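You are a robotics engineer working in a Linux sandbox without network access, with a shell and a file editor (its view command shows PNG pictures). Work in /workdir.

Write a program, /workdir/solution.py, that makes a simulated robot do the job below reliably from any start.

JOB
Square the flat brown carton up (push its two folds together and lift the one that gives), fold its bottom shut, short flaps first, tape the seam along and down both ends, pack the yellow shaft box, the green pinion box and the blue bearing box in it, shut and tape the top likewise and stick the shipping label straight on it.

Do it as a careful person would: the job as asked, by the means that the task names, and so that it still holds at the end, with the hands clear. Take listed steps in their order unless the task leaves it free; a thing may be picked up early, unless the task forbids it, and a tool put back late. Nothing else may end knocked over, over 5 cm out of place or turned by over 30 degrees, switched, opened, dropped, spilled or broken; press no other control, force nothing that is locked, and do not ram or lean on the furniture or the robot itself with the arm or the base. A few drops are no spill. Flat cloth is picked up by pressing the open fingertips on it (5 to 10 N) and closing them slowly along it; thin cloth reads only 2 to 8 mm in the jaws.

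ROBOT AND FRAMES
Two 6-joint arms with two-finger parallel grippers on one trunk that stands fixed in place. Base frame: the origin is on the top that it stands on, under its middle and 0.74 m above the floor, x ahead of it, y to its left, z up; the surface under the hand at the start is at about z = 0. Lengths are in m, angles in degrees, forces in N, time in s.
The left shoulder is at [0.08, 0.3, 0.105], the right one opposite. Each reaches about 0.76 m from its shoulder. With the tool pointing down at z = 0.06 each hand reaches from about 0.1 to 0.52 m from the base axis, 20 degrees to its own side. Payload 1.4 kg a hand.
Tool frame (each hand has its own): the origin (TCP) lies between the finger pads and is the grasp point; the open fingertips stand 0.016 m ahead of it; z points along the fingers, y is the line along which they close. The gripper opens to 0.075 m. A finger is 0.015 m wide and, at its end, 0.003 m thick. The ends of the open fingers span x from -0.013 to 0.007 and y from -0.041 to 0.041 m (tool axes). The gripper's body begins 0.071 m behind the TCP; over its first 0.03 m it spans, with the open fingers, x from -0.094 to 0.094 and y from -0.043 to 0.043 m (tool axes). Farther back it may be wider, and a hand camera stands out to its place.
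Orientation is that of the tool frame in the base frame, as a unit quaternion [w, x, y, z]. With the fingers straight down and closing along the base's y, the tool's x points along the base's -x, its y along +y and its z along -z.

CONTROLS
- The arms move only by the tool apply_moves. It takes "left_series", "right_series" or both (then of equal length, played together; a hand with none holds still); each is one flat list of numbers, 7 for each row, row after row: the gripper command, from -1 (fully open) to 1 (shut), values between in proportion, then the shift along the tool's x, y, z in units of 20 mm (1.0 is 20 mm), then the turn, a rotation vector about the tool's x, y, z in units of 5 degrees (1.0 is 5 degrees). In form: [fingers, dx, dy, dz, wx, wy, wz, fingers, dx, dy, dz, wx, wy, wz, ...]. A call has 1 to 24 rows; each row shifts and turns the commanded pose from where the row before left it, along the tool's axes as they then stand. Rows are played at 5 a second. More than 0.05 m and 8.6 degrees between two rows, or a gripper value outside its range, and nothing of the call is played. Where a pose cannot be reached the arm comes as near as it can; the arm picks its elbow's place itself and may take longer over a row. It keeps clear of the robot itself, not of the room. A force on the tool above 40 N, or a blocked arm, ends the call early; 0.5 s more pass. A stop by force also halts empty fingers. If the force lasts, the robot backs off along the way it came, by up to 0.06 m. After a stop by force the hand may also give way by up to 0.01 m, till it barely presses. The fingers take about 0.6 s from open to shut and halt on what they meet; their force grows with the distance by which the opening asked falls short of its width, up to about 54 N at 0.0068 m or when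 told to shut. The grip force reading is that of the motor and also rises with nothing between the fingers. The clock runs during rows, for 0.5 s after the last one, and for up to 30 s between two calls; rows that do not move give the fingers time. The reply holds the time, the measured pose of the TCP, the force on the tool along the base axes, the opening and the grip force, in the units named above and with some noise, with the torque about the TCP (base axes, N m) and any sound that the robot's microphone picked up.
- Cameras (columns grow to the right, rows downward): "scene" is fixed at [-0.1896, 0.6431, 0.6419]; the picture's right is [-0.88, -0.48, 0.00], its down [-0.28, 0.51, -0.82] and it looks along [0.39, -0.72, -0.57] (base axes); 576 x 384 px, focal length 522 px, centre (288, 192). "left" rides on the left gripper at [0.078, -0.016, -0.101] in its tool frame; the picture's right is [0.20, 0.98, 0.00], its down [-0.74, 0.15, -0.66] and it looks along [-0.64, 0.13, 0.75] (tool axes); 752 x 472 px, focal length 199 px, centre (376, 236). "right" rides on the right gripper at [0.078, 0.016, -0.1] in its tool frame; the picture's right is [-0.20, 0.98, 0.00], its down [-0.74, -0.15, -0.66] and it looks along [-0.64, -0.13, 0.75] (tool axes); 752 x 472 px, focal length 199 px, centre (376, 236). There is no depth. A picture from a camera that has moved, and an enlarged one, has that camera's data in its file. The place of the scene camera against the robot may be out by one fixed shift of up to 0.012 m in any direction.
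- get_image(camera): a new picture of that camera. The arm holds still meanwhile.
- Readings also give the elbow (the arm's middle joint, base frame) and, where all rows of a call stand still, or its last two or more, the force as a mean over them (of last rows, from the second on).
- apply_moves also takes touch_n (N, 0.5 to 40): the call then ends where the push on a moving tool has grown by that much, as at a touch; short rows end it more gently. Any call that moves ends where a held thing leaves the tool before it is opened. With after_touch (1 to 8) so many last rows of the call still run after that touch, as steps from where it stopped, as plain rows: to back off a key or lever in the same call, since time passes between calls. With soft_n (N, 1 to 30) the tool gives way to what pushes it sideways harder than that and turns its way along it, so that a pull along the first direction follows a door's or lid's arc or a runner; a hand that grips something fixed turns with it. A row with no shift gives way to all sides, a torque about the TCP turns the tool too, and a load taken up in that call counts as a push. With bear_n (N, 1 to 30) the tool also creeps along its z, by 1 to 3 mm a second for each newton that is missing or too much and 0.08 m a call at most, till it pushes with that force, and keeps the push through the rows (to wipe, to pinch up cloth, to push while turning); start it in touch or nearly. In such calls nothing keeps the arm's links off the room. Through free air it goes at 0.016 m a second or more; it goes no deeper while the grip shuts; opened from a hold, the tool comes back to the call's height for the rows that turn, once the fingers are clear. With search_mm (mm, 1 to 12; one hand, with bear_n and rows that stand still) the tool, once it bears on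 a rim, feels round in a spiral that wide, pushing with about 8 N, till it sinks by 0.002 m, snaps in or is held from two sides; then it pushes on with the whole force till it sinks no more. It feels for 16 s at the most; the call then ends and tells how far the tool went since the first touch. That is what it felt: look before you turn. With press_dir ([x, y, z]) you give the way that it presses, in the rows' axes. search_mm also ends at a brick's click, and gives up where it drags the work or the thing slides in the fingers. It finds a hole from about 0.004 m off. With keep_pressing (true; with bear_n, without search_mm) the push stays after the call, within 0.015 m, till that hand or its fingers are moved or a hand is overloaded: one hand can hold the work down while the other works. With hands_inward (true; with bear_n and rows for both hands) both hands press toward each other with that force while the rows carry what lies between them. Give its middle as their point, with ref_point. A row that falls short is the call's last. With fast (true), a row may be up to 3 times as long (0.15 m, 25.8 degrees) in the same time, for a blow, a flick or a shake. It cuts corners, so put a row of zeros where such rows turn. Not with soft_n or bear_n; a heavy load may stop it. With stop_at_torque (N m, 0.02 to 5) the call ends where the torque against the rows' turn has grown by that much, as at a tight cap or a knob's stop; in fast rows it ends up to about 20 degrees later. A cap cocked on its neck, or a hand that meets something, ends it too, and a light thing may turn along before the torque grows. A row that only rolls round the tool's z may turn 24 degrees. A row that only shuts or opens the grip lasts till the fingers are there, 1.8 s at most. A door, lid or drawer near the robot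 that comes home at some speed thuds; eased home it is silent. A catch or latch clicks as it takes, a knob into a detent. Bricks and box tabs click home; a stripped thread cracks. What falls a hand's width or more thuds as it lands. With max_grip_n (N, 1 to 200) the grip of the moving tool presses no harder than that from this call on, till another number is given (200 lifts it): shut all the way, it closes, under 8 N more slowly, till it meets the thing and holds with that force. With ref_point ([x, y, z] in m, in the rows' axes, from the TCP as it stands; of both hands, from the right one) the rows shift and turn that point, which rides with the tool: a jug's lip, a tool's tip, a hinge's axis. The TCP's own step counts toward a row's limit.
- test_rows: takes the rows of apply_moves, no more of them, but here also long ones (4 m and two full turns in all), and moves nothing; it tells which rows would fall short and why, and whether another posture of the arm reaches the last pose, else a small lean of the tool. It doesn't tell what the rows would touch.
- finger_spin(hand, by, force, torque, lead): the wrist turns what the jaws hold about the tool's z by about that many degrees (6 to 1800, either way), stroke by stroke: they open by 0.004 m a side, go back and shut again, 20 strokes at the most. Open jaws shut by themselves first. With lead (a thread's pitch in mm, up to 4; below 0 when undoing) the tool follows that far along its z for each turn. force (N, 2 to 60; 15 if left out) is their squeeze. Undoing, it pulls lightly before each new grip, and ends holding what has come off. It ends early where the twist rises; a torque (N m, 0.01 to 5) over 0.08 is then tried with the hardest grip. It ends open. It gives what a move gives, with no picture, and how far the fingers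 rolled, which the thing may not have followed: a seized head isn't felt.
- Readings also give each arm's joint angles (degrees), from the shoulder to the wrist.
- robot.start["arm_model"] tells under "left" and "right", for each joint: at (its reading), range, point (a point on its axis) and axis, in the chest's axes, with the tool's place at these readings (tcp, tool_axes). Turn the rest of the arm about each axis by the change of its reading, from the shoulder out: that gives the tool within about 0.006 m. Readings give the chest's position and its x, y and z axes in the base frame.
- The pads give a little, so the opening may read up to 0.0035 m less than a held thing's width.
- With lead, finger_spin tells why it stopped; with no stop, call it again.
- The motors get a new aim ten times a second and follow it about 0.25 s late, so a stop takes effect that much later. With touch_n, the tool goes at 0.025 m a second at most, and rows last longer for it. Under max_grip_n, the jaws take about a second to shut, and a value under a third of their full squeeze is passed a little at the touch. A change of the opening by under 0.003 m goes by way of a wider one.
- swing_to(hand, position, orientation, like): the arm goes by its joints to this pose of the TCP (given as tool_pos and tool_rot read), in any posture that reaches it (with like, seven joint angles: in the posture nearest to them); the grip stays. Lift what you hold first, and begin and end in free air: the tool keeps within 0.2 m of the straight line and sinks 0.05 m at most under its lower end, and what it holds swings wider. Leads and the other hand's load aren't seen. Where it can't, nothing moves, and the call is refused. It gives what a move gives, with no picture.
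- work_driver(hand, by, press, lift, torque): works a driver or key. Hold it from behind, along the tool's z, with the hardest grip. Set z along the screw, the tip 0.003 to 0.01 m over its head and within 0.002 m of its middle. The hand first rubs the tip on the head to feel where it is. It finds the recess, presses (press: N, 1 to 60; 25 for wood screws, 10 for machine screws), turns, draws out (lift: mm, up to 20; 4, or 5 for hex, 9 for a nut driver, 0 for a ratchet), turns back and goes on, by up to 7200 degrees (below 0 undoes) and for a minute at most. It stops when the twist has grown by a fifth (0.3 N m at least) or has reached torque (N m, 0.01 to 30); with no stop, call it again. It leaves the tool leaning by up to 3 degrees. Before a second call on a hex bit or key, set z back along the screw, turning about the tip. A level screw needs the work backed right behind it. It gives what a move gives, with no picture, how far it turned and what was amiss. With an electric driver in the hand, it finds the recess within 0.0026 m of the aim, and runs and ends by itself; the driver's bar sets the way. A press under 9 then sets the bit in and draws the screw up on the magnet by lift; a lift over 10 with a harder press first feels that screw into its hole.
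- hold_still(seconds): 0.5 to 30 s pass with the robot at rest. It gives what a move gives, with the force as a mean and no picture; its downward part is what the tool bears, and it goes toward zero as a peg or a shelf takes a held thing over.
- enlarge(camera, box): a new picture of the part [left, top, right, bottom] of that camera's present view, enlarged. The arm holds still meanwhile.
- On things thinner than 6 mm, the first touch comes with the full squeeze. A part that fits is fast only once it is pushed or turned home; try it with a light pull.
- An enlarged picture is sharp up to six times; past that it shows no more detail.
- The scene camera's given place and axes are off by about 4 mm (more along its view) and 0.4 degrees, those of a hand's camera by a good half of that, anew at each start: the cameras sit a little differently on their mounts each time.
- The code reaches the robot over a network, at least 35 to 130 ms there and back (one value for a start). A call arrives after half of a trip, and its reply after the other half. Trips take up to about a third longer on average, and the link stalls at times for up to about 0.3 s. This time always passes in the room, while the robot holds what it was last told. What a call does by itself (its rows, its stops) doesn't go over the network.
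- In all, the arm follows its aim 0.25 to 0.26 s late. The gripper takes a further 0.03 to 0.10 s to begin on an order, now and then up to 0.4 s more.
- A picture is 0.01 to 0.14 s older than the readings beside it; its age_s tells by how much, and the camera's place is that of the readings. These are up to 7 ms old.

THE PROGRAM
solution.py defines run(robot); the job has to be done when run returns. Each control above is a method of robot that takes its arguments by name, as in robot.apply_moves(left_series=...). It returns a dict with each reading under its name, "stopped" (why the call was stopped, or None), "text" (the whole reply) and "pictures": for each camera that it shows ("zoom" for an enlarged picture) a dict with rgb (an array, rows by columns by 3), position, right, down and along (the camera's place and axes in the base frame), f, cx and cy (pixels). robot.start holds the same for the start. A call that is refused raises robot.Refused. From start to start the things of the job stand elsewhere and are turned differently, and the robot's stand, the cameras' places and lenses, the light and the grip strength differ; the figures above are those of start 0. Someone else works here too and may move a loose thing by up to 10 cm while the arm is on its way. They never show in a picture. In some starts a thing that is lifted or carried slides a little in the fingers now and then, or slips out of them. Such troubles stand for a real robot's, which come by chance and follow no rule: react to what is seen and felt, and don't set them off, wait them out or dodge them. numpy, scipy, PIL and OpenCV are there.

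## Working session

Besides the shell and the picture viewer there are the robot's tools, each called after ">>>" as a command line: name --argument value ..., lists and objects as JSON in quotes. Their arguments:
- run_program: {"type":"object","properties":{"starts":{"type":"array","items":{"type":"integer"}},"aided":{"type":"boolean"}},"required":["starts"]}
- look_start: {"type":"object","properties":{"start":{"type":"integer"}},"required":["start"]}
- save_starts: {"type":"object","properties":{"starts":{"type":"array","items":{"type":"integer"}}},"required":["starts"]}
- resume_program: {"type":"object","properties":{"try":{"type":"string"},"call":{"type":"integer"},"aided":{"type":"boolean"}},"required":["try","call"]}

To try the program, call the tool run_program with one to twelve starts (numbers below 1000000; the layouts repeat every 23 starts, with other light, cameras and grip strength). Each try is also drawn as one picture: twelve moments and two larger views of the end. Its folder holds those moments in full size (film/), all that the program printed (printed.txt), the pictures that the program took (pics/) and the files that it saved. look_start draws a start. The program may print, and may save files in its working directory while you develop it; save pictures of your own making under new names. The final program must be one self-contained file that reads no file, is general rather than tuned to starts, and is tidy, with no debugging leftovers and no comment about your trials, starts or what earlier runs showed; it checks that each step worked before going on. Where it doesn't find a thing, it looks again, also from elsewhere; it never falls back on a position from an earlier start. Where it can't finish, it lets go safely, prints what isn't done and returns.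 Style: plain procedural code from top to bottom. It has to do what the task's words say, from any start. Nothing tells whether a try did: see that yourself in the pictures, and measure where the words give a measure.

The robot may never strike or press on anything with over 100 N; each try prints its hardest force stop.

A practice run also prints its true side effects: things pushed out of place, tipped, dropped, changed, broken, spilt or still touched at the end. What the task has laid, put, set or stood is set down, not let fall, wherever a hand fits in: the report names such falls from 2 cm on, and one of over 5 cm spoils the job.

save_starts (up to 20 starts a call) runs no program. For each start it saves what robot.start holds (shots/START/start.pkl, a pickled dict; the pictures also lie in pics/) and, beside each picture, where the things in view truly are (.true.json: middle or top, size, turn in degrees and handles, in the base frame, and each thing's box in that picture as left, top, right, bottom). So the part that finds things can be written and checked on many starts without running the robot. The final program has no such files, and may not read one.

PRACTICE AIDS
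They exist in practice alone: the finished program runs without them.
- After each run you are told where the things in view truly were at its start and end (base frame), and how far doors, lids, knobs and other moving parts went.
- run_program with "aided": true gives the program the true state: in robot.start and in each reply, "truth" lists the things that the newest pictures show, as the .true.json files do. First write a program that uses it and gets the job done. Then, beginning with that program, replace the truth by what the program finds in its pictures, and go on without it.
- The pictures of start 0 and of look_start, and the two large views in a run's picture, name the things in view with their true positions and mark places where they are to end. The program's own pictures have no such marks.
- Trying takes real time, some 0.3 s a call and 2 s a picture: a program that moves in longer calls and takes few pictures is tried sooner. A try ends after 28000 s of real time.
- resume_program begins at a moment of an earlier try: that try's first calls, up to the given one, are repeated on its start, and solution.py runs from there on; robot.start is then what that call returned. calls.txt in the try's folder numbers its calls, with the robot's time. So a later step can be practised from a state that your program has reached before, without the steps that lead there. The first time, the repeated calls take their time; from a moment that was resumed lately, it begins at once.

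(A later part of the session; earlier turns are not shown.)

```bash
cd /workdir && cat src/kin.py src/shapes.py src/motion.py
```

```text
import re

import cv2
import numpy as np
from scipy.optimize import least_squares
from scipy.sparse.csgraph import dijkstra
from scipy.spatial.transform import Rotation

X, Y, Z = np.eye(3)
SIDE = {"left": 1.0, "right": -1.0}
OTHER = {"left": "right", "right": "left"}


class Trouble(Exception):
    """A step did not work."""


# ---------------------------------------------------------------- poses

def unit(v):
    v = np.asarray(v, float)
    return v / np.maximum(np.linalg.norm(v, axis=-1, keepdims=True), 1e-12)


def rot(axis, degrees):
    """Rotation matrix, or one for each of several angles."""
    x, y, z = unit(axis)
    skew = np.array([[0, -z, y], [z, 0, -x], [-y, x, 0]])
    angle = np.radians(np.asarray(degrees, float))[..., None, None]
    return np.eye(3) + np.sin(angle) * skew + (1 - np.cos(angle)) * (skew @ skew)


def rotvec(R):
    return Rotation.from_matrix(R).as_rotvec()


def turned_by(vector):
    return cv2.Rodrigues(np.asarray(vector, float))[0]


def pose(p=(0, 0, 0), R=np.eye(3)):
    p = np.asarray(p, float)
    T = np.zeros(np.broadcast_shapes(p.shape[:-1], R.shape[:-2]) + (4, 4))
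    T[..., :3, :3], T[..., :3, 3], T[..., 3, 3] = R, p, 1
    return T


def inv(T):
    return pose(-T[:3, :3].T @ T[:3, 3], T[:3, :3].T)


def at(T, points):
    return np.asarray(points, float) @ T[:3, :3].T + T[:3, 3]


def shifted(T, d):
    return pose(T[..., :3, 3] + d, T[..., :3, :3])


def about(point, axis, degrees):
    R = rot(axis, degrees)
    return pose(point - R @ point, R)


def frame(z, y):
    """Axes with z as given and y as nearly as possible as given."""
    z = unit(z)
    x = unit(np.cross(y, z))
    return np.stack([x, np.cross(z, x), z], -1)


def blend(A, B, s):
    return pose(A[:3, 3] + s * (B[:3, 3] - A[:3, 3]), A[:3, :3] @ turned_by(s * rotvec(A[:3, :3].T @ B[:3, :3])))


def gap(A, B):
    """Distance (m) and angle (degrees) between two poses."""
    c = (np.trace(A[:3, :3].T @ B[:3, :3]) - 1) / 2
    return np.linalg.norm(A[:3, 3] - B[:3, 3]), np.degrees(np.arccos(np.clip(c, -1, 1)))


def sin(degrees):
    return np.sin(np.radians(degrees))


def cos(degrees):
    return np.cos(np.radians(degrees))


def heading(degrees):
    return np.stack([cos(degrees), sin(degrees), np.zeros_like(degrees, float)], -1)


def bearing(v):
    return np.degrees(np.arctan2(v[1], v[0]))


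def wrap(degrees, period=360.0):
    return (degrees + period / 2) % period - period / 2


def flat_pose(x, y, yaw, z=0.0):
    return pose((x, y, z), rot(Z, yaw))


def pointing(toward, tilt, roll):
    """Tool axes: fingers down, then tilted toward a heading, then rolled."""
    return rot(Z, toward) @ rot(Y, 180 - np.asarray(tilt)) @ rot(Z, -np.asarray(roll))


def grid(*values):
    return [v.ravel() for v in np.meshgrid(*values, indexing="ij")]


# ---------------------------------------------------------------- arm kinematics

UPPER_ARM, FOREARM, WRIST = 0.264, np.array([0.245, 0.06]), 0.074
TCP_FROM_WRIST = np.array([0.044, 0.0, 0.1663])
JOINT_ERROR = {hand: np.zeros(6) for hand in SIDE}      # true angles less those that the motors read
BASE_ERROR = {hand: np.zeros(3) for hand in SIDE}


def arm_base(hand):
    return np.array([0.06, 0.3 * SIDE[hand], 0.105]) + BASE_ERROR[hand]


def joint_limits(hand):
    yaw = (-173, 148) if hand == "left" else (-148, 173)
    low, high = np.array([yaw, (-88, 118), (2, 175), (-87, 87), (-87, 87), (-118, 118)], float).T
    return low + np.maximum(JOINT_ERROR[hand], 0), high + np.minimum(JOINT_ERROR[hand], 0)


def forward(hand, q):
    """Tool pose, and the shoulder, elbow and two wrist points, at joint angles q."""
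    q = np.moveaxis(np.asarray(q, float), -1, 0)
    R = rot(Z, q[0])
    shoulder = arm_base(hand) + 0.02 * R[..., 0]
    elbow = shoulder + UPPER_ARM * (R @ rot(Y, q[1]))[..., 2]
    wrist = elbow + R @ rot(Y, q[1] + q[2]) @ [-FOREARM[1], 0, FOREARM[0]]
    R = R @ rot(Y, q[1] + q[2] + q[3])
    centre = wrist + WRIST * R[..., 2]
    R = R @ rot(X, -q[4]) @ rot(Z, -q[5])
    return pose(centre + R @ TCP_FROM_WRIST, R), (shoulder, elbow, wrist, centre)


def inverse(hand, T):
    """Joint angles for a tool pose, and the degrees left to the nearest limit (below 0: out of reach)."""
    T = np.asarray(T)
    x, y, z = (T[..., :3, k] for k in range(3))
    w = T[..., :3, 3] - T[..., :3, :3] @ TCP_FROM_WRIST - arm_base(hand)
    yaw, out = np.degrees(np.arctan2(w[..., 1], w[..., 0])), np.hypot(w[..., 0], w[..., 1])
    pitch = (np.degrees(np.arctan2(np.sum(z * heading(yaw), -1), z[..., 2])) + 45) % 360 - 45
    swing = np.degrees(np.arcsin(np.clip(np.sum(z * heading(yaw + 90), -1), -1, 1)))
    unrolled = cos(pitch)[..., None] * heading(yaw) - sin(pitch)[..., None] * Z
    roll = np.degrees(np.arctan2(np.sum(unrolled * y, -1), np.sum(unrolled * x, -1)))
    r, h = out - 0.02 - WRIST * sin(pitch), w[..., 2] - WRIST * cos(pitch)
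    fore = np.hypot(*FOREARM)
    stretch = (r ** 2 + h ** 2 - UPPER_ARM ** 2 - fore ** 2) / (2 * UPPER_ARM * fore)
    bend = np.degrees(np.arccos(np.clip(stretch, -1, 1)))
    lift = np.degrees(np.arctan2(r, h) - np.arctan2(fore * sin(bend), UPPER_ARM + fore * cos(bend)))
    elbow = bend + np.degrees(np.arctan2(FOREARM[1], FOREARM[0]))
    q = np.stack([yaw, lift, elbow, pitch - lift - elbow, swing, roll], -1)
    low, high = joint_limits(hand)
    return q, np.minimum.reduce([np.min(q - low, -1), np.min(high - q, -1), (0.99 - stretch) * 100, (out - 0.05) * 300])


def sag(q):
    """The degrees by which the elbow and the wrist give under the arm's own weight, unseen by the motors."""
    pitch = np.sum(q[1:4])
    return 0.4 * np.array([0, 0, sin(q[1] + q[2] - 14), sin(pitch) * (0.5 + 0.7 * cos(q[4])), cos(pitch) * sin(q[4]), 0])


def as_true(hand, T):
    """Where the tool truly is when the motors read T."""
    q = inverse(hand, shifted(T, BASE_ERROR[hand]))[0] + JOINT_ERROR[hand]
    return forward(hand, q + sag(q + sag(q)))[0]


def as_read(hand, T):
    q = inverse(hand, T)[0]
    return shifted(forward(hand, q - sag(q) - JOINT_ERROR[hand])[0], -BASE_ERROR[hand])


# ---------------------------------------------------------------- shapes: balls for the robot, blocks for the rest

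TIP = np.array([-0.003, 0.0, 0.016])
MAST = np.array([(-0.26 * z, 0, z, 0.055 if z < 0.1 else 0.03) for z in np.arange(0.02, 0.7, 0.04)])


def string_of(a, b, radius, count):
    points = np.linspace(a, b, count, axis=-2)
    return np.concatenate([points, np.full_like(points[..., :1], radius)], -1)


def finger_balls(width):
    """Balls (x, y, z, radius) that fill the fingers, in the tool's frame."""
    balls = []
    for z, back in ((0.013, -0.010), (0.003, -0.016), (-0.009, -0.024), (-0.022, -0.032), (-0.037, -0.045), (-0.056, -0.084)):
        radius = 0.0015 + 0.15 * (0.016 - z)
        front = 0.005 - radius
        for y in (width / 2 + radius, -width / 2 - radius):
            balls.append(string_of((front, y, z), (back, y, z), radius, 2 + int((front - back) / 0.022)))
    return np.vstack(balls)


def palm_balls(hand):
    """Balls that fill the gripper's body and its camera, in the tool's frame."""
    camera = np.array([0.086, -0.017 * SIDE[hand], -0.11])
    parts = [string_of((-0.044, 0, -0.11), (-0.044, 0, -0.175), 0.032, 3),
             string_of((0, 0, -0.122), camera, 0.008, 6)[:-1], [(*camera, 0.014)]]
    return np.vstack(parts + [string_of((x, -0.032, -0.08), (x, 0.032, -0.08), 0.016, 3) for x in (-0.076, -0.044, -0.012)])


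def arm_balls(hand, q, gripper):
    """The given balls of the gripper followed by the arm's, in the base frame."""
    T, (shoulder, elbow, wrist, centre) = forward(hand, q)
    across = heading(np.asarray(q, float)[..., 0] + 90)
    outward = np.cross(centre - wrist, across) / WRIST
    up = np.cross(unit(wrist - elbow), across)
    points = gripper[:, :3] @ np.swapaxes(T[..., :3, :3], -1, -2) + T[..., None, :3, 3]
    return np.concatenate([np.concatenate([points, np.broadcast_to(gripper[:, 3:], points[..., :1].shape)], -1),
                           string_of(centre + 0.035 * outward, centre + 0.066 * outward, 0.034, 2),
                           string_of(wrist, (wrist + centre) / 2 + 0.015 * outward, 0.043, 2),
                           string_of(elbow + 0.045 * up + 0.22 * (wrist - elbow), wrist, 0.036, 6),
                           string_of(elbow, elbow, 0.05, 1), string_of(elbow, shoulder, 0.038, 7)], -2)


def foot_balls(hand):
    return string_of(arm_base(hand), arm_base(hand) - 0.07 * Z, 0.045, 2)


def block(T, size):
    return T, np.asarray(size, float) / 2


def foot_plate(hand):
    return block(pose(arm_base(hand) * (1, 1, 0)), (0.072, 0.2, 0.12))


def off_blocks(balls, blocks):
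    """The least distance between a set of balls (or each of many sets) and some blocks."""
    least = np.full(balls.shape[:-2], 1.0)
    for T, half in blocks:
        beyond = np.abs((balls[..., :3] - T[:3, 3]) @ T[:3, :3]) - half
        x, y, z = beyond[..., 0], beyond[..., 1], beyond[..., 2]
        outside = np.sqrt(np.maximum(x, 0) ** 2 + np.maximum(y, 0) ** 2 + np.maximum(z, 0) ** 2)
        least = np.minimum(least, np.min(outside + np.minimum(np.maximum(np.maximum(x, y), z), 0) - balls[..., 3], -1))
    return least


def off_balls(balls, others):
    squares = (np.sum(balls[..., :3] ** 2, -1)[..., :, None] + np.sum(others[..., :3] ** 2, -1)[..., None, :]
               - 2 * balls[..., :3] @ np.swapaxes(others[..., :3], -1, -2))
    return np.min(np.sqrt(np.maximum(squares, 0)) - balls[..., :, None, 3] - others[..., None, :, 3], (-1, -2))


def off_table(balls):
    return np.min(balls[..., 2] - balls[..., 3], -1)


# ---------------------------------------------------------------- the carton
# Its frame lies in its middle: x along the long walls, z from the bottom to the top. Walls and flaps are
# numbered round z, beginning with the short wall at +x. A flap is open at 0 degrees and shut at 90.

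LENGTH, WIDTH, HEIGHT, CARD, FLAP = 0.24, 0.17, 0.102, 0.004, 0.086


def carton_walls(corner):
    """For each wall its frame (x outward, z toward the top), length and height, at a corner angle (90 is square)."""
    slant = heading(-corner) * WIDTH / 2
    walls = []
    for k, (middle, outward) in enumerate(((X * LENGTH / 2, 90 - corner), (-slant, 90), (-X * LENGTH / 2, 270 - corner), (slant, 270))):
        T = pose(middle + heading(outward) * CARD / 2, rot(Z, outward))
        walls.append((T, LENGTH, HEIGHT) if k % 2 else (T, WIDTH, HEIGHT - 2 * CARD))
    return walls


def carton_blocks(K, corner=90.0, bottom=(0, 0, 0, 0), top=(0, 0, 0, 0)):
    """The four walls, the four bottom flaps and the four top flaps."""
    walls = carton_walls(corner)
    blocks = [block(K @ T, (CARD, length, height)) for T, length, height in walls]
    for end, angles in ((-1, bottom), (1, top)):
        for (T, length, height), angle in zip(walls, angles):
            hinge = K @ T @ pose(end * height / 2 * Z, rot(Y, -end * angle))
            blocks.append(block(hinge @ pose(end * FLAP / 2 * Z), (CARD, length - 0.006, FLAP)))
    return blocks


# ---------------------------------------------------------------- the tape gun
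# Its frame lies in the roller's middle: x along the handle toward the roller, z up as it lies on the table.

ROLLER, ROLL, HUB, GUN_LEVEL = 0.012, 0.053, 0.036, 0.029
ROLL_MIDDLE, HANDLE_ROOT, HANDLE_END = np.array([[-0.1025, 0.0595, 0], [-0.1615, 0.0335, 0], [-0.295, 0.0335, 0]])
GUN_HOLD = pose((-0.1795, 0.0335, -0.007), frame(-Z, -Y))
GUN_BALLS = np.vstack([string_of(-0.017 * Z, 0.017 * Z, ROLLER, 3), string_of(HANDLE_ROOT, HANDLE_END + 0.015 * X, 0.018, 5),
                       string_of((-0.03, 0.018, 0), (-0.05, 0.035, 0), 0.024, 2),
                       [(*(ROLL_MIDDLE + 0.028 * heading(a)), 0.03) for a in range(0, 360, 60)]])


def carried(T, balls):
    return np.column_stack([at(T, balls[:, :3]), balls[:, 3]])


# ---------------------------------------------------------------- moving

STATE = {}
AIM, TOLD, GRIP = {}, {}, {}        # for each hand: the pose wanted, the pose told to the motors, the opening
LOAD, WEIGHT = {}, {}               # for each hand: balls that fill what it holds, and its weight
HOME, EYE = {}, {}                  # for each hand: its pose as read at the start, and its camera's pose on it
WORLD = {}                          # for each thing: the blocks to keep clear of
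STIFFNESS = np.array([80.0, 80.0, 80.0, 10.0, 10.0, 10.0])     # of the joints, N m per radian


class Slipped(Trouble):
    """A held thing left the fingers."""


class NoRoom(Trouble):
    """No posture of the arm will do."""


def note(reply):
    STATE["reply"], STATE["still"] = reply, False
    return reply


def pause(seconds):
    note(STATE["robot"].hold_still(seconds=seconds))
    STATE["still"] = True


def reading(hand, reply):
    w, x, y, z = reply[hand + "_tool_rot"]
    return pose(reply[hand + "_tool_pos"], Rotation.from_quat([x, y, z, w]).as_matrix())


def tool(hand):
    return as_true(hand, reading(hand, STATE["reply"]))


def opening(hand):
    return STATE["reply"][hand + "_width"]


def force(hand):
    reply = STATE["reply"]
    return np.array(reply.get(hand + "_mean force", reply[hand + "_ft_force"]))


def lag(hand, point=TIP):
    """How far a point of the tool is from where it was told to be."""
    return at(tool(hand), point) - at(AIM[hand], point)


def carrying(hand, balls=np.zeros((0, 4)), weight=0.0):
    LOAD[hand], WEIGHT[hand] = balls, weight


def connect(robot):
    STATE["robot"] = robot
    note(robot.start)
    for hand in SIDE:
        carrying(hand)
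        set_aim(hand, tool(hand))
        GRIP[hand], HOME[hand] = 0.075, reading(hand, robot.start)
        if hand not in robot.start["pictures"]: continue  # DBG
        EYE[hand] = inv(HOME[hand]) @ given_pose(robot.start["pictures"][hand])


def placing(point, R, local=TIP):
    """The tool pose with axes R that brings a point of the tool to a place."""
    return pose(point - R @ np.asarray(local, float), R)


def reachable(hand, T):
    """The pose itself, or the one that the joints' limits allow in its stead."""
    q, margin = inverse(hand, T)
    if margin >= 0.5:
        return T
    print("clipped", hand, T[:3, 3].round(3), q.round(0), round(margin, 1))  # DBG
    if margin < -15:
        raise Trouble(f"the {hand} arm does not reach")
    low, high = joint_limits(hand)
    low[2] = 24
    return forward(hand, np.clip(q, low + 0.6, high - 0.6))[0]


def pressing(hand, T, *loads):
    """The command that makes the soft arm stand at T while it exerts forces, each given with its point."""
    q = inverse(hand, T)[0]
    _, (shoulder, elbow, wrist, centre) = forward(hand, q)
    across = heading(q[0] + 90)
    axes = np.array([Z, across, across, across, unit(np.cross(centre - wrist, across)), -T[:3, 2]])
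    points = np.array([arm_base(hand), shoulder, elbow, wrist, centre, centre])
    torque = sum(np.cross(axes, point - points) @ push for point, push in loads)
    low, high = joint_limits(hand)
< truncated lines 397-401 >
...lds (or, with -1, the outcome of a command)."""
    return pressing(hand, T, (at(T, LOAD[hand][:, :3].mean(0)), sign * WEIGHT[hand] * Z)) if WEIGHT[hand] else T


def command(hand, T):
    return as_read(hand, with_load(hand, T))


def set_aim(hand, T):
    AIM[hand], TOLD[hand] = T, command(hand, T)


def aim_after_stop(hand, path, why):
    """Where the hand is now told to be, after a call was ended early."""
    number, here = re.search(r"row (\d+)", why), tool(hand)
    k = min(int(number.group(1)) if number else len(path), len(path) - 1)
    along = [blend(path[i - 1], path[i], s) for i in range(max(1, k - 2), k + 1) for s in np.linspace(0, 1, 21)]
    nearest = min(along, key=lambda T: np.hypot(*(np.array(gap(T, here)) * (1, 0.001))))
    if "row's line" in why:
        return nearest
    # Told to stay where it was, a loaded hand has sunk since then, unless it rests on something.
    sunk = [blend(here, with_load(hand, here), s) for s in np.linspace(0, 1, 11)]
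    return with_load(hand, min(sunk, key=lambda T: min(gap(T, U)[0] for U in along[::4])), -1)


def row(hand, before, after):
    step = inv(before) @ after
    return [float(v) for v in (1 - GRIP[hand] / 0.0375, *(step[:3, 3] / 0.02), *(np.degrees(rotvec(step[:3, :3])) / 5))]


def play(tracks, **options):
    """Play equally long lists of poses, one pose a row. Returns why it stopped early, or None."""
    if any(WEIGHT[hand] for hand in tracks):
        options["fast"] = True      # In plain rows, an arm that sags under the gun may count as blocked.
    count = len(next(iter(tracks.values())))
    size = int(np.ceil(count / np.ceil(count / 24)))
    for first in range(0, count, size):
        series, paths = {}, {}
        for hand, poses in tracks.items():
            paths[hand] = [AIM[hand]] + [reachable(hand, T) for T in poses[first:first + size]]
            rows = []
            for T in paths[hand][1:]:
                T = command(hand, T)
                stride = np.max(np.array(gap(TOLD[hand], T)) / (0.049, 8.5)) / (3 if options.get("fast") else 1)
                T = blend(TOLD[hand], T, 1 / stride) if stride > 1 else T
                rows += row(hand, TOLD[hand], T)
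                TOLD[hand] = T
            series[hand + "_series"], AIM[hand] = rows, paths[hand][-1]
        reply = note(STATE["robot"].apply_moves(**series, **options))
        why = reply["stopped"]
        for hand in SIDE:
            if hand in paths and "out of reach" in reply["text"]:
                set_aim(hand, tool(hand))
            elif why and (hand in paths or "now the measured one" in why):
                set_aim(hand, aim_after_stop(hand, paths.get(hand, [AIM[hand]] * 2), why))
        why = why or ("out of reach" if "out of reach" in reply["text"] else None)
        if why:
            if "as was asked" not in why: print("   stop:", why)  # DBG
            if "left the tool" in why:
                raise Slipped("it slipped out of the fingers")
            return why
    return None


def move(goals, speed=0.15, turn=35.0, **options):
    """Take one or both hands along straight lines through their poses, in step with each other."""
    goals = {hand: np.reshape(poses, (-1, 4, 4)) for hand, poses in goals.items()}
    tracks = {hand: [AIM[hand]] for hand in goals}
    for k in range(len(next(iter(goals.values())))):
        gaps = np.array([gap(tracks[hand][-1], goals[hand][k]) for hand in goals])
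        rows = max(1, int(np.ceil(5 * np.max(gaps / (speed, turn)) - 0.01)))
        for hand in goals:
            begin = tracks[hand][-1]
            tracks[hand] += [blend(begin, goals[hand][k], (i + 1) / rows) for i in range(rows)]
    return play({hand: poses[1:] for hand, poses in tracks.items()}, **options)


def go(hand, goals, speed=0.15, turn=35.0, **options):
    return move({hand: goals}, speed, turn, **options)


def nudge(hand, shift, speed=0.15, **options):
    return go(hand, shifted(AIM[hand], shift), speed, **options)


def feel(hand, T, way, before=0.012, beyond=0.018):
    """Bring the hand along a way on to what it should just touch at T; returns the shift at which it did."""
    go(hand, shifted(T, -before * way))
    depths = [-1.0]
    for _ in range(6):
        stopped = go(hand, shifted(T, beyond * way), 0.025, touch_n=5)
        depths.append((at(tool(hand), TIP) - at(T, TIP)) @ way)
        if not stopped or depths[-1] - depths[-2] < 0.002:
            break
    print("   touch", np.round(depths[1:], 4), bool(stopped))  # DBG
    return depths[-1] * way


def jaws(hand, width, **options):
    GRIP[hand] = width
    play({hand: [AIM[hand]]}, **options)
    return opening(hand)


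# ---------------------------------------------------------------- finding a way through free air

JOINT_WEIGHT = np.array([1.0, 1.0, 1.0, 0.8, 0.8, 0.6])


def gripper_balls(hand):
    return np.vstack([finger_balls(max(GRIP[hand], opening(hand))), palm_balls(hand), LOAD[hand]])


def body_now(hand):
    return arm_balls(hand, inverse(hand, tool(hand))[0], gripper_balls(hand))


def things(*but):
    return [b for name, blocks in WORLD.items() if name not in but for b in blocks]


def off_itself(hand, balls):
    """The gripper's distance from its own upper arm and foot, and the whole arm's from the mast."""
    return np.minimum.reduce([off_balls(balls[..., :-18, :], balls[..., -7:, :]), off_balls(balls[..., :-14, :], foot_balls(hand)),
                              off_blocks(balls[..., :-14, :], [foot_plate(hand)]) + 0.008, off_balls(balls, MAST)]) - 0.01


def joint_line(a, b, step):
    return np.linspace(a, b, 2 + int(np.linalg.norm((b - a) * JOINT_WEIGHT) / step))


def plan(hand, target, wanted=0.025):
    """Joint angles that lead to a target and keep clear of everything, as far as the two ends themselves do."""
    gripper, blocks, other = gripper_balls(hand), things(), body_now(OTHER[hand])
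    ends = np.array([inverse(hand, AIM[hand])[0], target])

    def room(q):
        balls = arm_balls(hand, q, gripper)
        return np.stack([off_blocks(balls[:, :-3], blocks), off_table(balls), off_balls(balls, other), off_itself(hand, balls)], -1)

    def free(q):
        away = np.linalg.norm((q[:, None] - ends) * JOINT_WEIGHT, axis=-1)
        needed = np.minimum(wanted, np.min(at_ends - 0.004 + 0.0007 * away[..., None], 1))
        back, margin = inverse(hand, forward(hand, q)[0])
        return np.all(room(q) >= needed, -1) & (np.abs(back - q).max(-1) < 1) & (margin > np.minimum(1, away.min(1) - 3))

    at_ends = room(ends)
    random, (low, high) = np.random.default_rng(0), joint_limits(hand)
    for count, spread in ((0, 0), (100, 15), (200, 30), (400, 55)):
        samples = ends[0] + random.random((count, 1)) * (ends[1] - ends[0]) + random.normal(0, spread, (count, 6))
        lifted = [inverse(hand, shifted(T, d))[0] for T in forward(hand, ends)[0] for d in (0.05 * Z, 0.12 * Z, -0.05 * T[:3, 2])]
        samples = np.clip(np.vstack([samples, lifted]), low + 3, high - 3)
        nodes = np.vstack([ends, samples[free(samples)]])
        cost = np.linalg.norm((nodes[:, None] - nodes) * JOINT_WEIGHT, axis=-1) + 8
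        tried = set()
        for _ in range(30 + 2 * count):
            before = dijkstra(cost, indices=1, return_predecessors=True)[1]
            if before[0] < 0:
                break
            path = [0]
            while path[-1] != 1:
                path.append(before[path[-1]])
            for a, b in zip(path, path[1:]):
                if (a, b) not in tried and not free(joint_line(nodes[a], nodes[b], 3.0)).all():
                    cost[a, b] = cost[b, a] = 0
                    break
                tried.add((a, b))
            else:
                return nodes[path]
    if wanted > 0.01:
        return plan(hand, target, 0.008)
    raise Trouble(f"the {hand} arm finds no free way")


def allowed(hand, poses):
    """Whether the robot would take the hand through some poses; it keeps a wide berth round the arm's foot."""
    there = forward(hand, np.linspace(*inverse(hand, [AIM[hand], poses[0]])[0], 10))[0]
    told = [TOLD[hand]] + [as_read(hand, T) for T in (*there[1:], *poses[1:])]
    rows = [v for A, B in zip(told, told[1:]) for v in row(hand, A, B)]
    return not re.search(r"row (9|\d\d)", STATE["robot"].test_rows(**{hand + "_series": rows})["text"])


def settle(hand):
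    """In free air a light hand is where it was told to be; if it seems not to be, the reckoning has strayed."""
    distance, angle = gap(tool(hand), AIM[hand])
    if distance < 0.011 and angle < 2.4:
        return False
    print(f"   settle {hand} {distance:.3f} {angle:.1f}")  # DBG
    set_aim(hand, tool(hand))
    return True


def travel(hand, goal):
    """Move a hand through free air to a pose or to joint angles; gently if it holds something."""
    target = inverse(hand, reachable(hand, goal))[0] if np.shape(goal) == (4, 4) else np.asarray(goal, float)
    loaded = len(LOAD[hand]) > 0
    stride = (0.026, 5.5) if WEIGHT[hand] else (0.04, 7.6) if loaded else (0.06, 13.0)
    settle(hand)
    for _ in range(3):
        corners = plan(hand, target)
        poses = []
        for a, b in zip(corners, corners[1:]):
            fine = forward(hand, np.linspace(a, b, 11))[0]
            steps = np.array([gap(A, B) for A, B in zip(fine, fine[1:])]) / stride
            rows = int(np.ceil(max(10 * steps.max(), np.abs(b - a).max() / 14, 0.1)))
            poses += list(forward(hand, np.linspace(a, b, rows + 1)[1:])[0])
        if not play({hand: poses}, fast=not loaded):
            if settle(hand):
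                go(hand, poses[-1])
            return
    raise Trouble(f"the {hand} arm met something on its way")


def raised(hand, T, height):
    """A pose so much higher, with the fingers leaning outward as far as the reach asks for."""
    across = heading(bearing(T[:3, 3] - arm_base(hand)) - 90)
    lean, yaw = grid(np.arange(0, 61, 2), np.arange(-40, 41, 5))
    options = pose(T[:3, 3] + height * Z, rot(across, lean) @ rot(Z, yaw) @ T[:3, :3])
    return options[np.argmax(np.minimum(inverse(hand, options)[1], 7) - (lean + 3 * np.abs(yaw)) / 100)]


def mirrored(hand, q):
    """A posture of the left arm, or its like for the right one."""
    return np.multiply(q, (SIDE[hand], 1, 1, 1, SIDE[hand], SIDE[hand]))


def rest_pose(hand):
    """High beside the work place, with the camera looking at it."""
    return mirrored(hand, (20, -25, 75, 80, -50, -100))


def draw_back():
    """Take the empty hands off whatever they may press on."""
    for hand in SIDE:
        if not len(LOAD[hand]) and off_blocks(body_now(hand)[:-14], things() + [block(pose(), (3, 3, 0))]) < 0.02:
            set_aim(hand, tool(hand))
            go(hand, raised(hand, AIM[hand] @ pose(-0.025 * Z), 0.02), 0.08)


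# ---------------------------------------------------------------- choosing how to hold the hand

def touching(point, R, push, width):
    """The tool poses with axes R at which the fingers, coming along push, just touch at a point."""
    balls = finger_balls(width)[:8]
    way = np.einsum("...ji,...j->...i", R, np.broadcast_to(push, R.shape[:-1]))
    ahead = np.max(way @ balls[:, :3].T + balls[:, 3], -1) - way @ TIP
    return placing(point - ahead[..., None] * push, R)


def awkwardness(hand, options, width, blocks, others=None):
    """For each option (a row of poses, each with its blocks) how near it comes to joint limits and to things."""
    gripper = np.vstack([finger_balls(width), palm_balls(hand)])
    may_touch = np.maximum(0, 0.028 - 0.25 * (TIP[2] - gripper[:, 2]))
    q, margin = inverse(hand, options)
    margin = np.minimum.reduce([margin, 82 - np.abs(q[..., 4]), 170 - q[..., 2]])
    margin = np.where(np.abs(np.diff(q, axis=1)).max((1, 2), initial=0) > 75, -90, margin.min(1))
    cost = 100 - margin
    best = np.argsort(-margin)[:600]
    best = best[margin[best] > 0]
    room = np.ones(len(best))
    for k in range(options.shape[1] if len(best) else 0):
        balls = arm_balls(hand, q[best, k], gripper)
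        itself = off_itself(hand, balls)
        balls[:, :len(gripper), 3] -= may_touch
        room = np.minimum.reduce([room, off_blocks(balls[:, :-3], blocks[k]), off_table(balls), np.where(itself < 0.002, -1, itself)])
        if others is not None:
            room = np.minimum(room, off_balls(balls, others[k]))
    cost[best] = np.exp(-margin[best] / 9) + np.exp(-np.maximum(room, -0.03) / 0.009)
    STATE["why"] = margin, dict(zip(best, room))  # DBG
    return cost


def best_option(hand, options, width, blocks, others=None, extra=0.0):
    cost = awkwardness(hand, options, width, blocks, others) + extra
    k = np.argmin(cost)
    print(f"   option {hand} {k} cost {cost[k]:.2f} margin {STATE['why'][0][k]:.0f} room {STATE['why'][1].get(k, 0):.3f}")  # DBG
    if cost[k] > 6:
        raise NoRoom(f"the {hand} hand has no room")
    return options[k]


def best_track(hand, options, width, blocks, extra=0.0, others=None):
    """For each waypoint which of its optional poses to take, so that the joints move little in between."""
    cost = extra + np.array([awkwardness(hand, poses[:, None], width, [b], others) for poses, b in zip(options, blocks)])
    q = inverse(hand, options)[0]
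    total, before = cost[0], []
    for k in range(1, len(options)):
        steps = total[:, None] + np.sum(((q[k - 1, :, None, 3:] - q[k, None, :, 3:]) / 70) ** 2, -1)
        before.append(np.argmin(steps, 0))
        total = np.min(steps, 0) + cost[k]
    picks = [np.argmin(total)]
    for links in reversed(before):
        picks.insert(0, links[picks[0]])
    print(f"   track {hand}", np.array(picks), cost[range(len(picks)), picks].round(1))  # DBG
    if cost[range(len(picks)), picks].max() > 6:
        raise NoRoom(f"the {hand} hand has no room")
    return picks


def best_pair(options, width, blocks, extra=None):
    """One option for each hand, so that the two also keep clear of each other."""
    costs, picks, bodies = {}, {}, {}
    for hand in SIDE:
        cost = awkwardness(hand, options[hand], width, blocks) + (extra[hand] if extra else 0)
        order = np.argsort(cost)[:400]
        picks[hand] = np.concatenate([order[:12], order[12:60:4], order[60::16]])
        costs[hand] = cost[picks[hand]]
        gripper = np.vstack([finger_balls(width)[::2], palm_balls(hand)])
        bodies[hand] = arm_balls(hand, inverse(hand, options[hand][picks[hand]])[0], gripper)[..., :-10, :]
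    room = np.array([off_balls(body, bodies["right"]).min(-1) for body in bodies["left"]])
    total = costs["left"][:, None] + costs["right"] + np.exp(-np.maximum(room - 0.008, -0.03) / 0.009)
    i, j = np.unravel_index(np.argmin(total), total.shape)
    print(f"   pair {picks['left'][i]} {picks['right'][j]} cost {costs['left'][i]:.2f} {costs['right'][j]:.2f} room {room[i, j]:.3f}")  # DBG
    if total[i, j] > 8:
        raise NoRoom("the hands have no room")
    return {"left": options["left"][picks["left"][i]], "right": options["right"][picks["right"][j]]}
```

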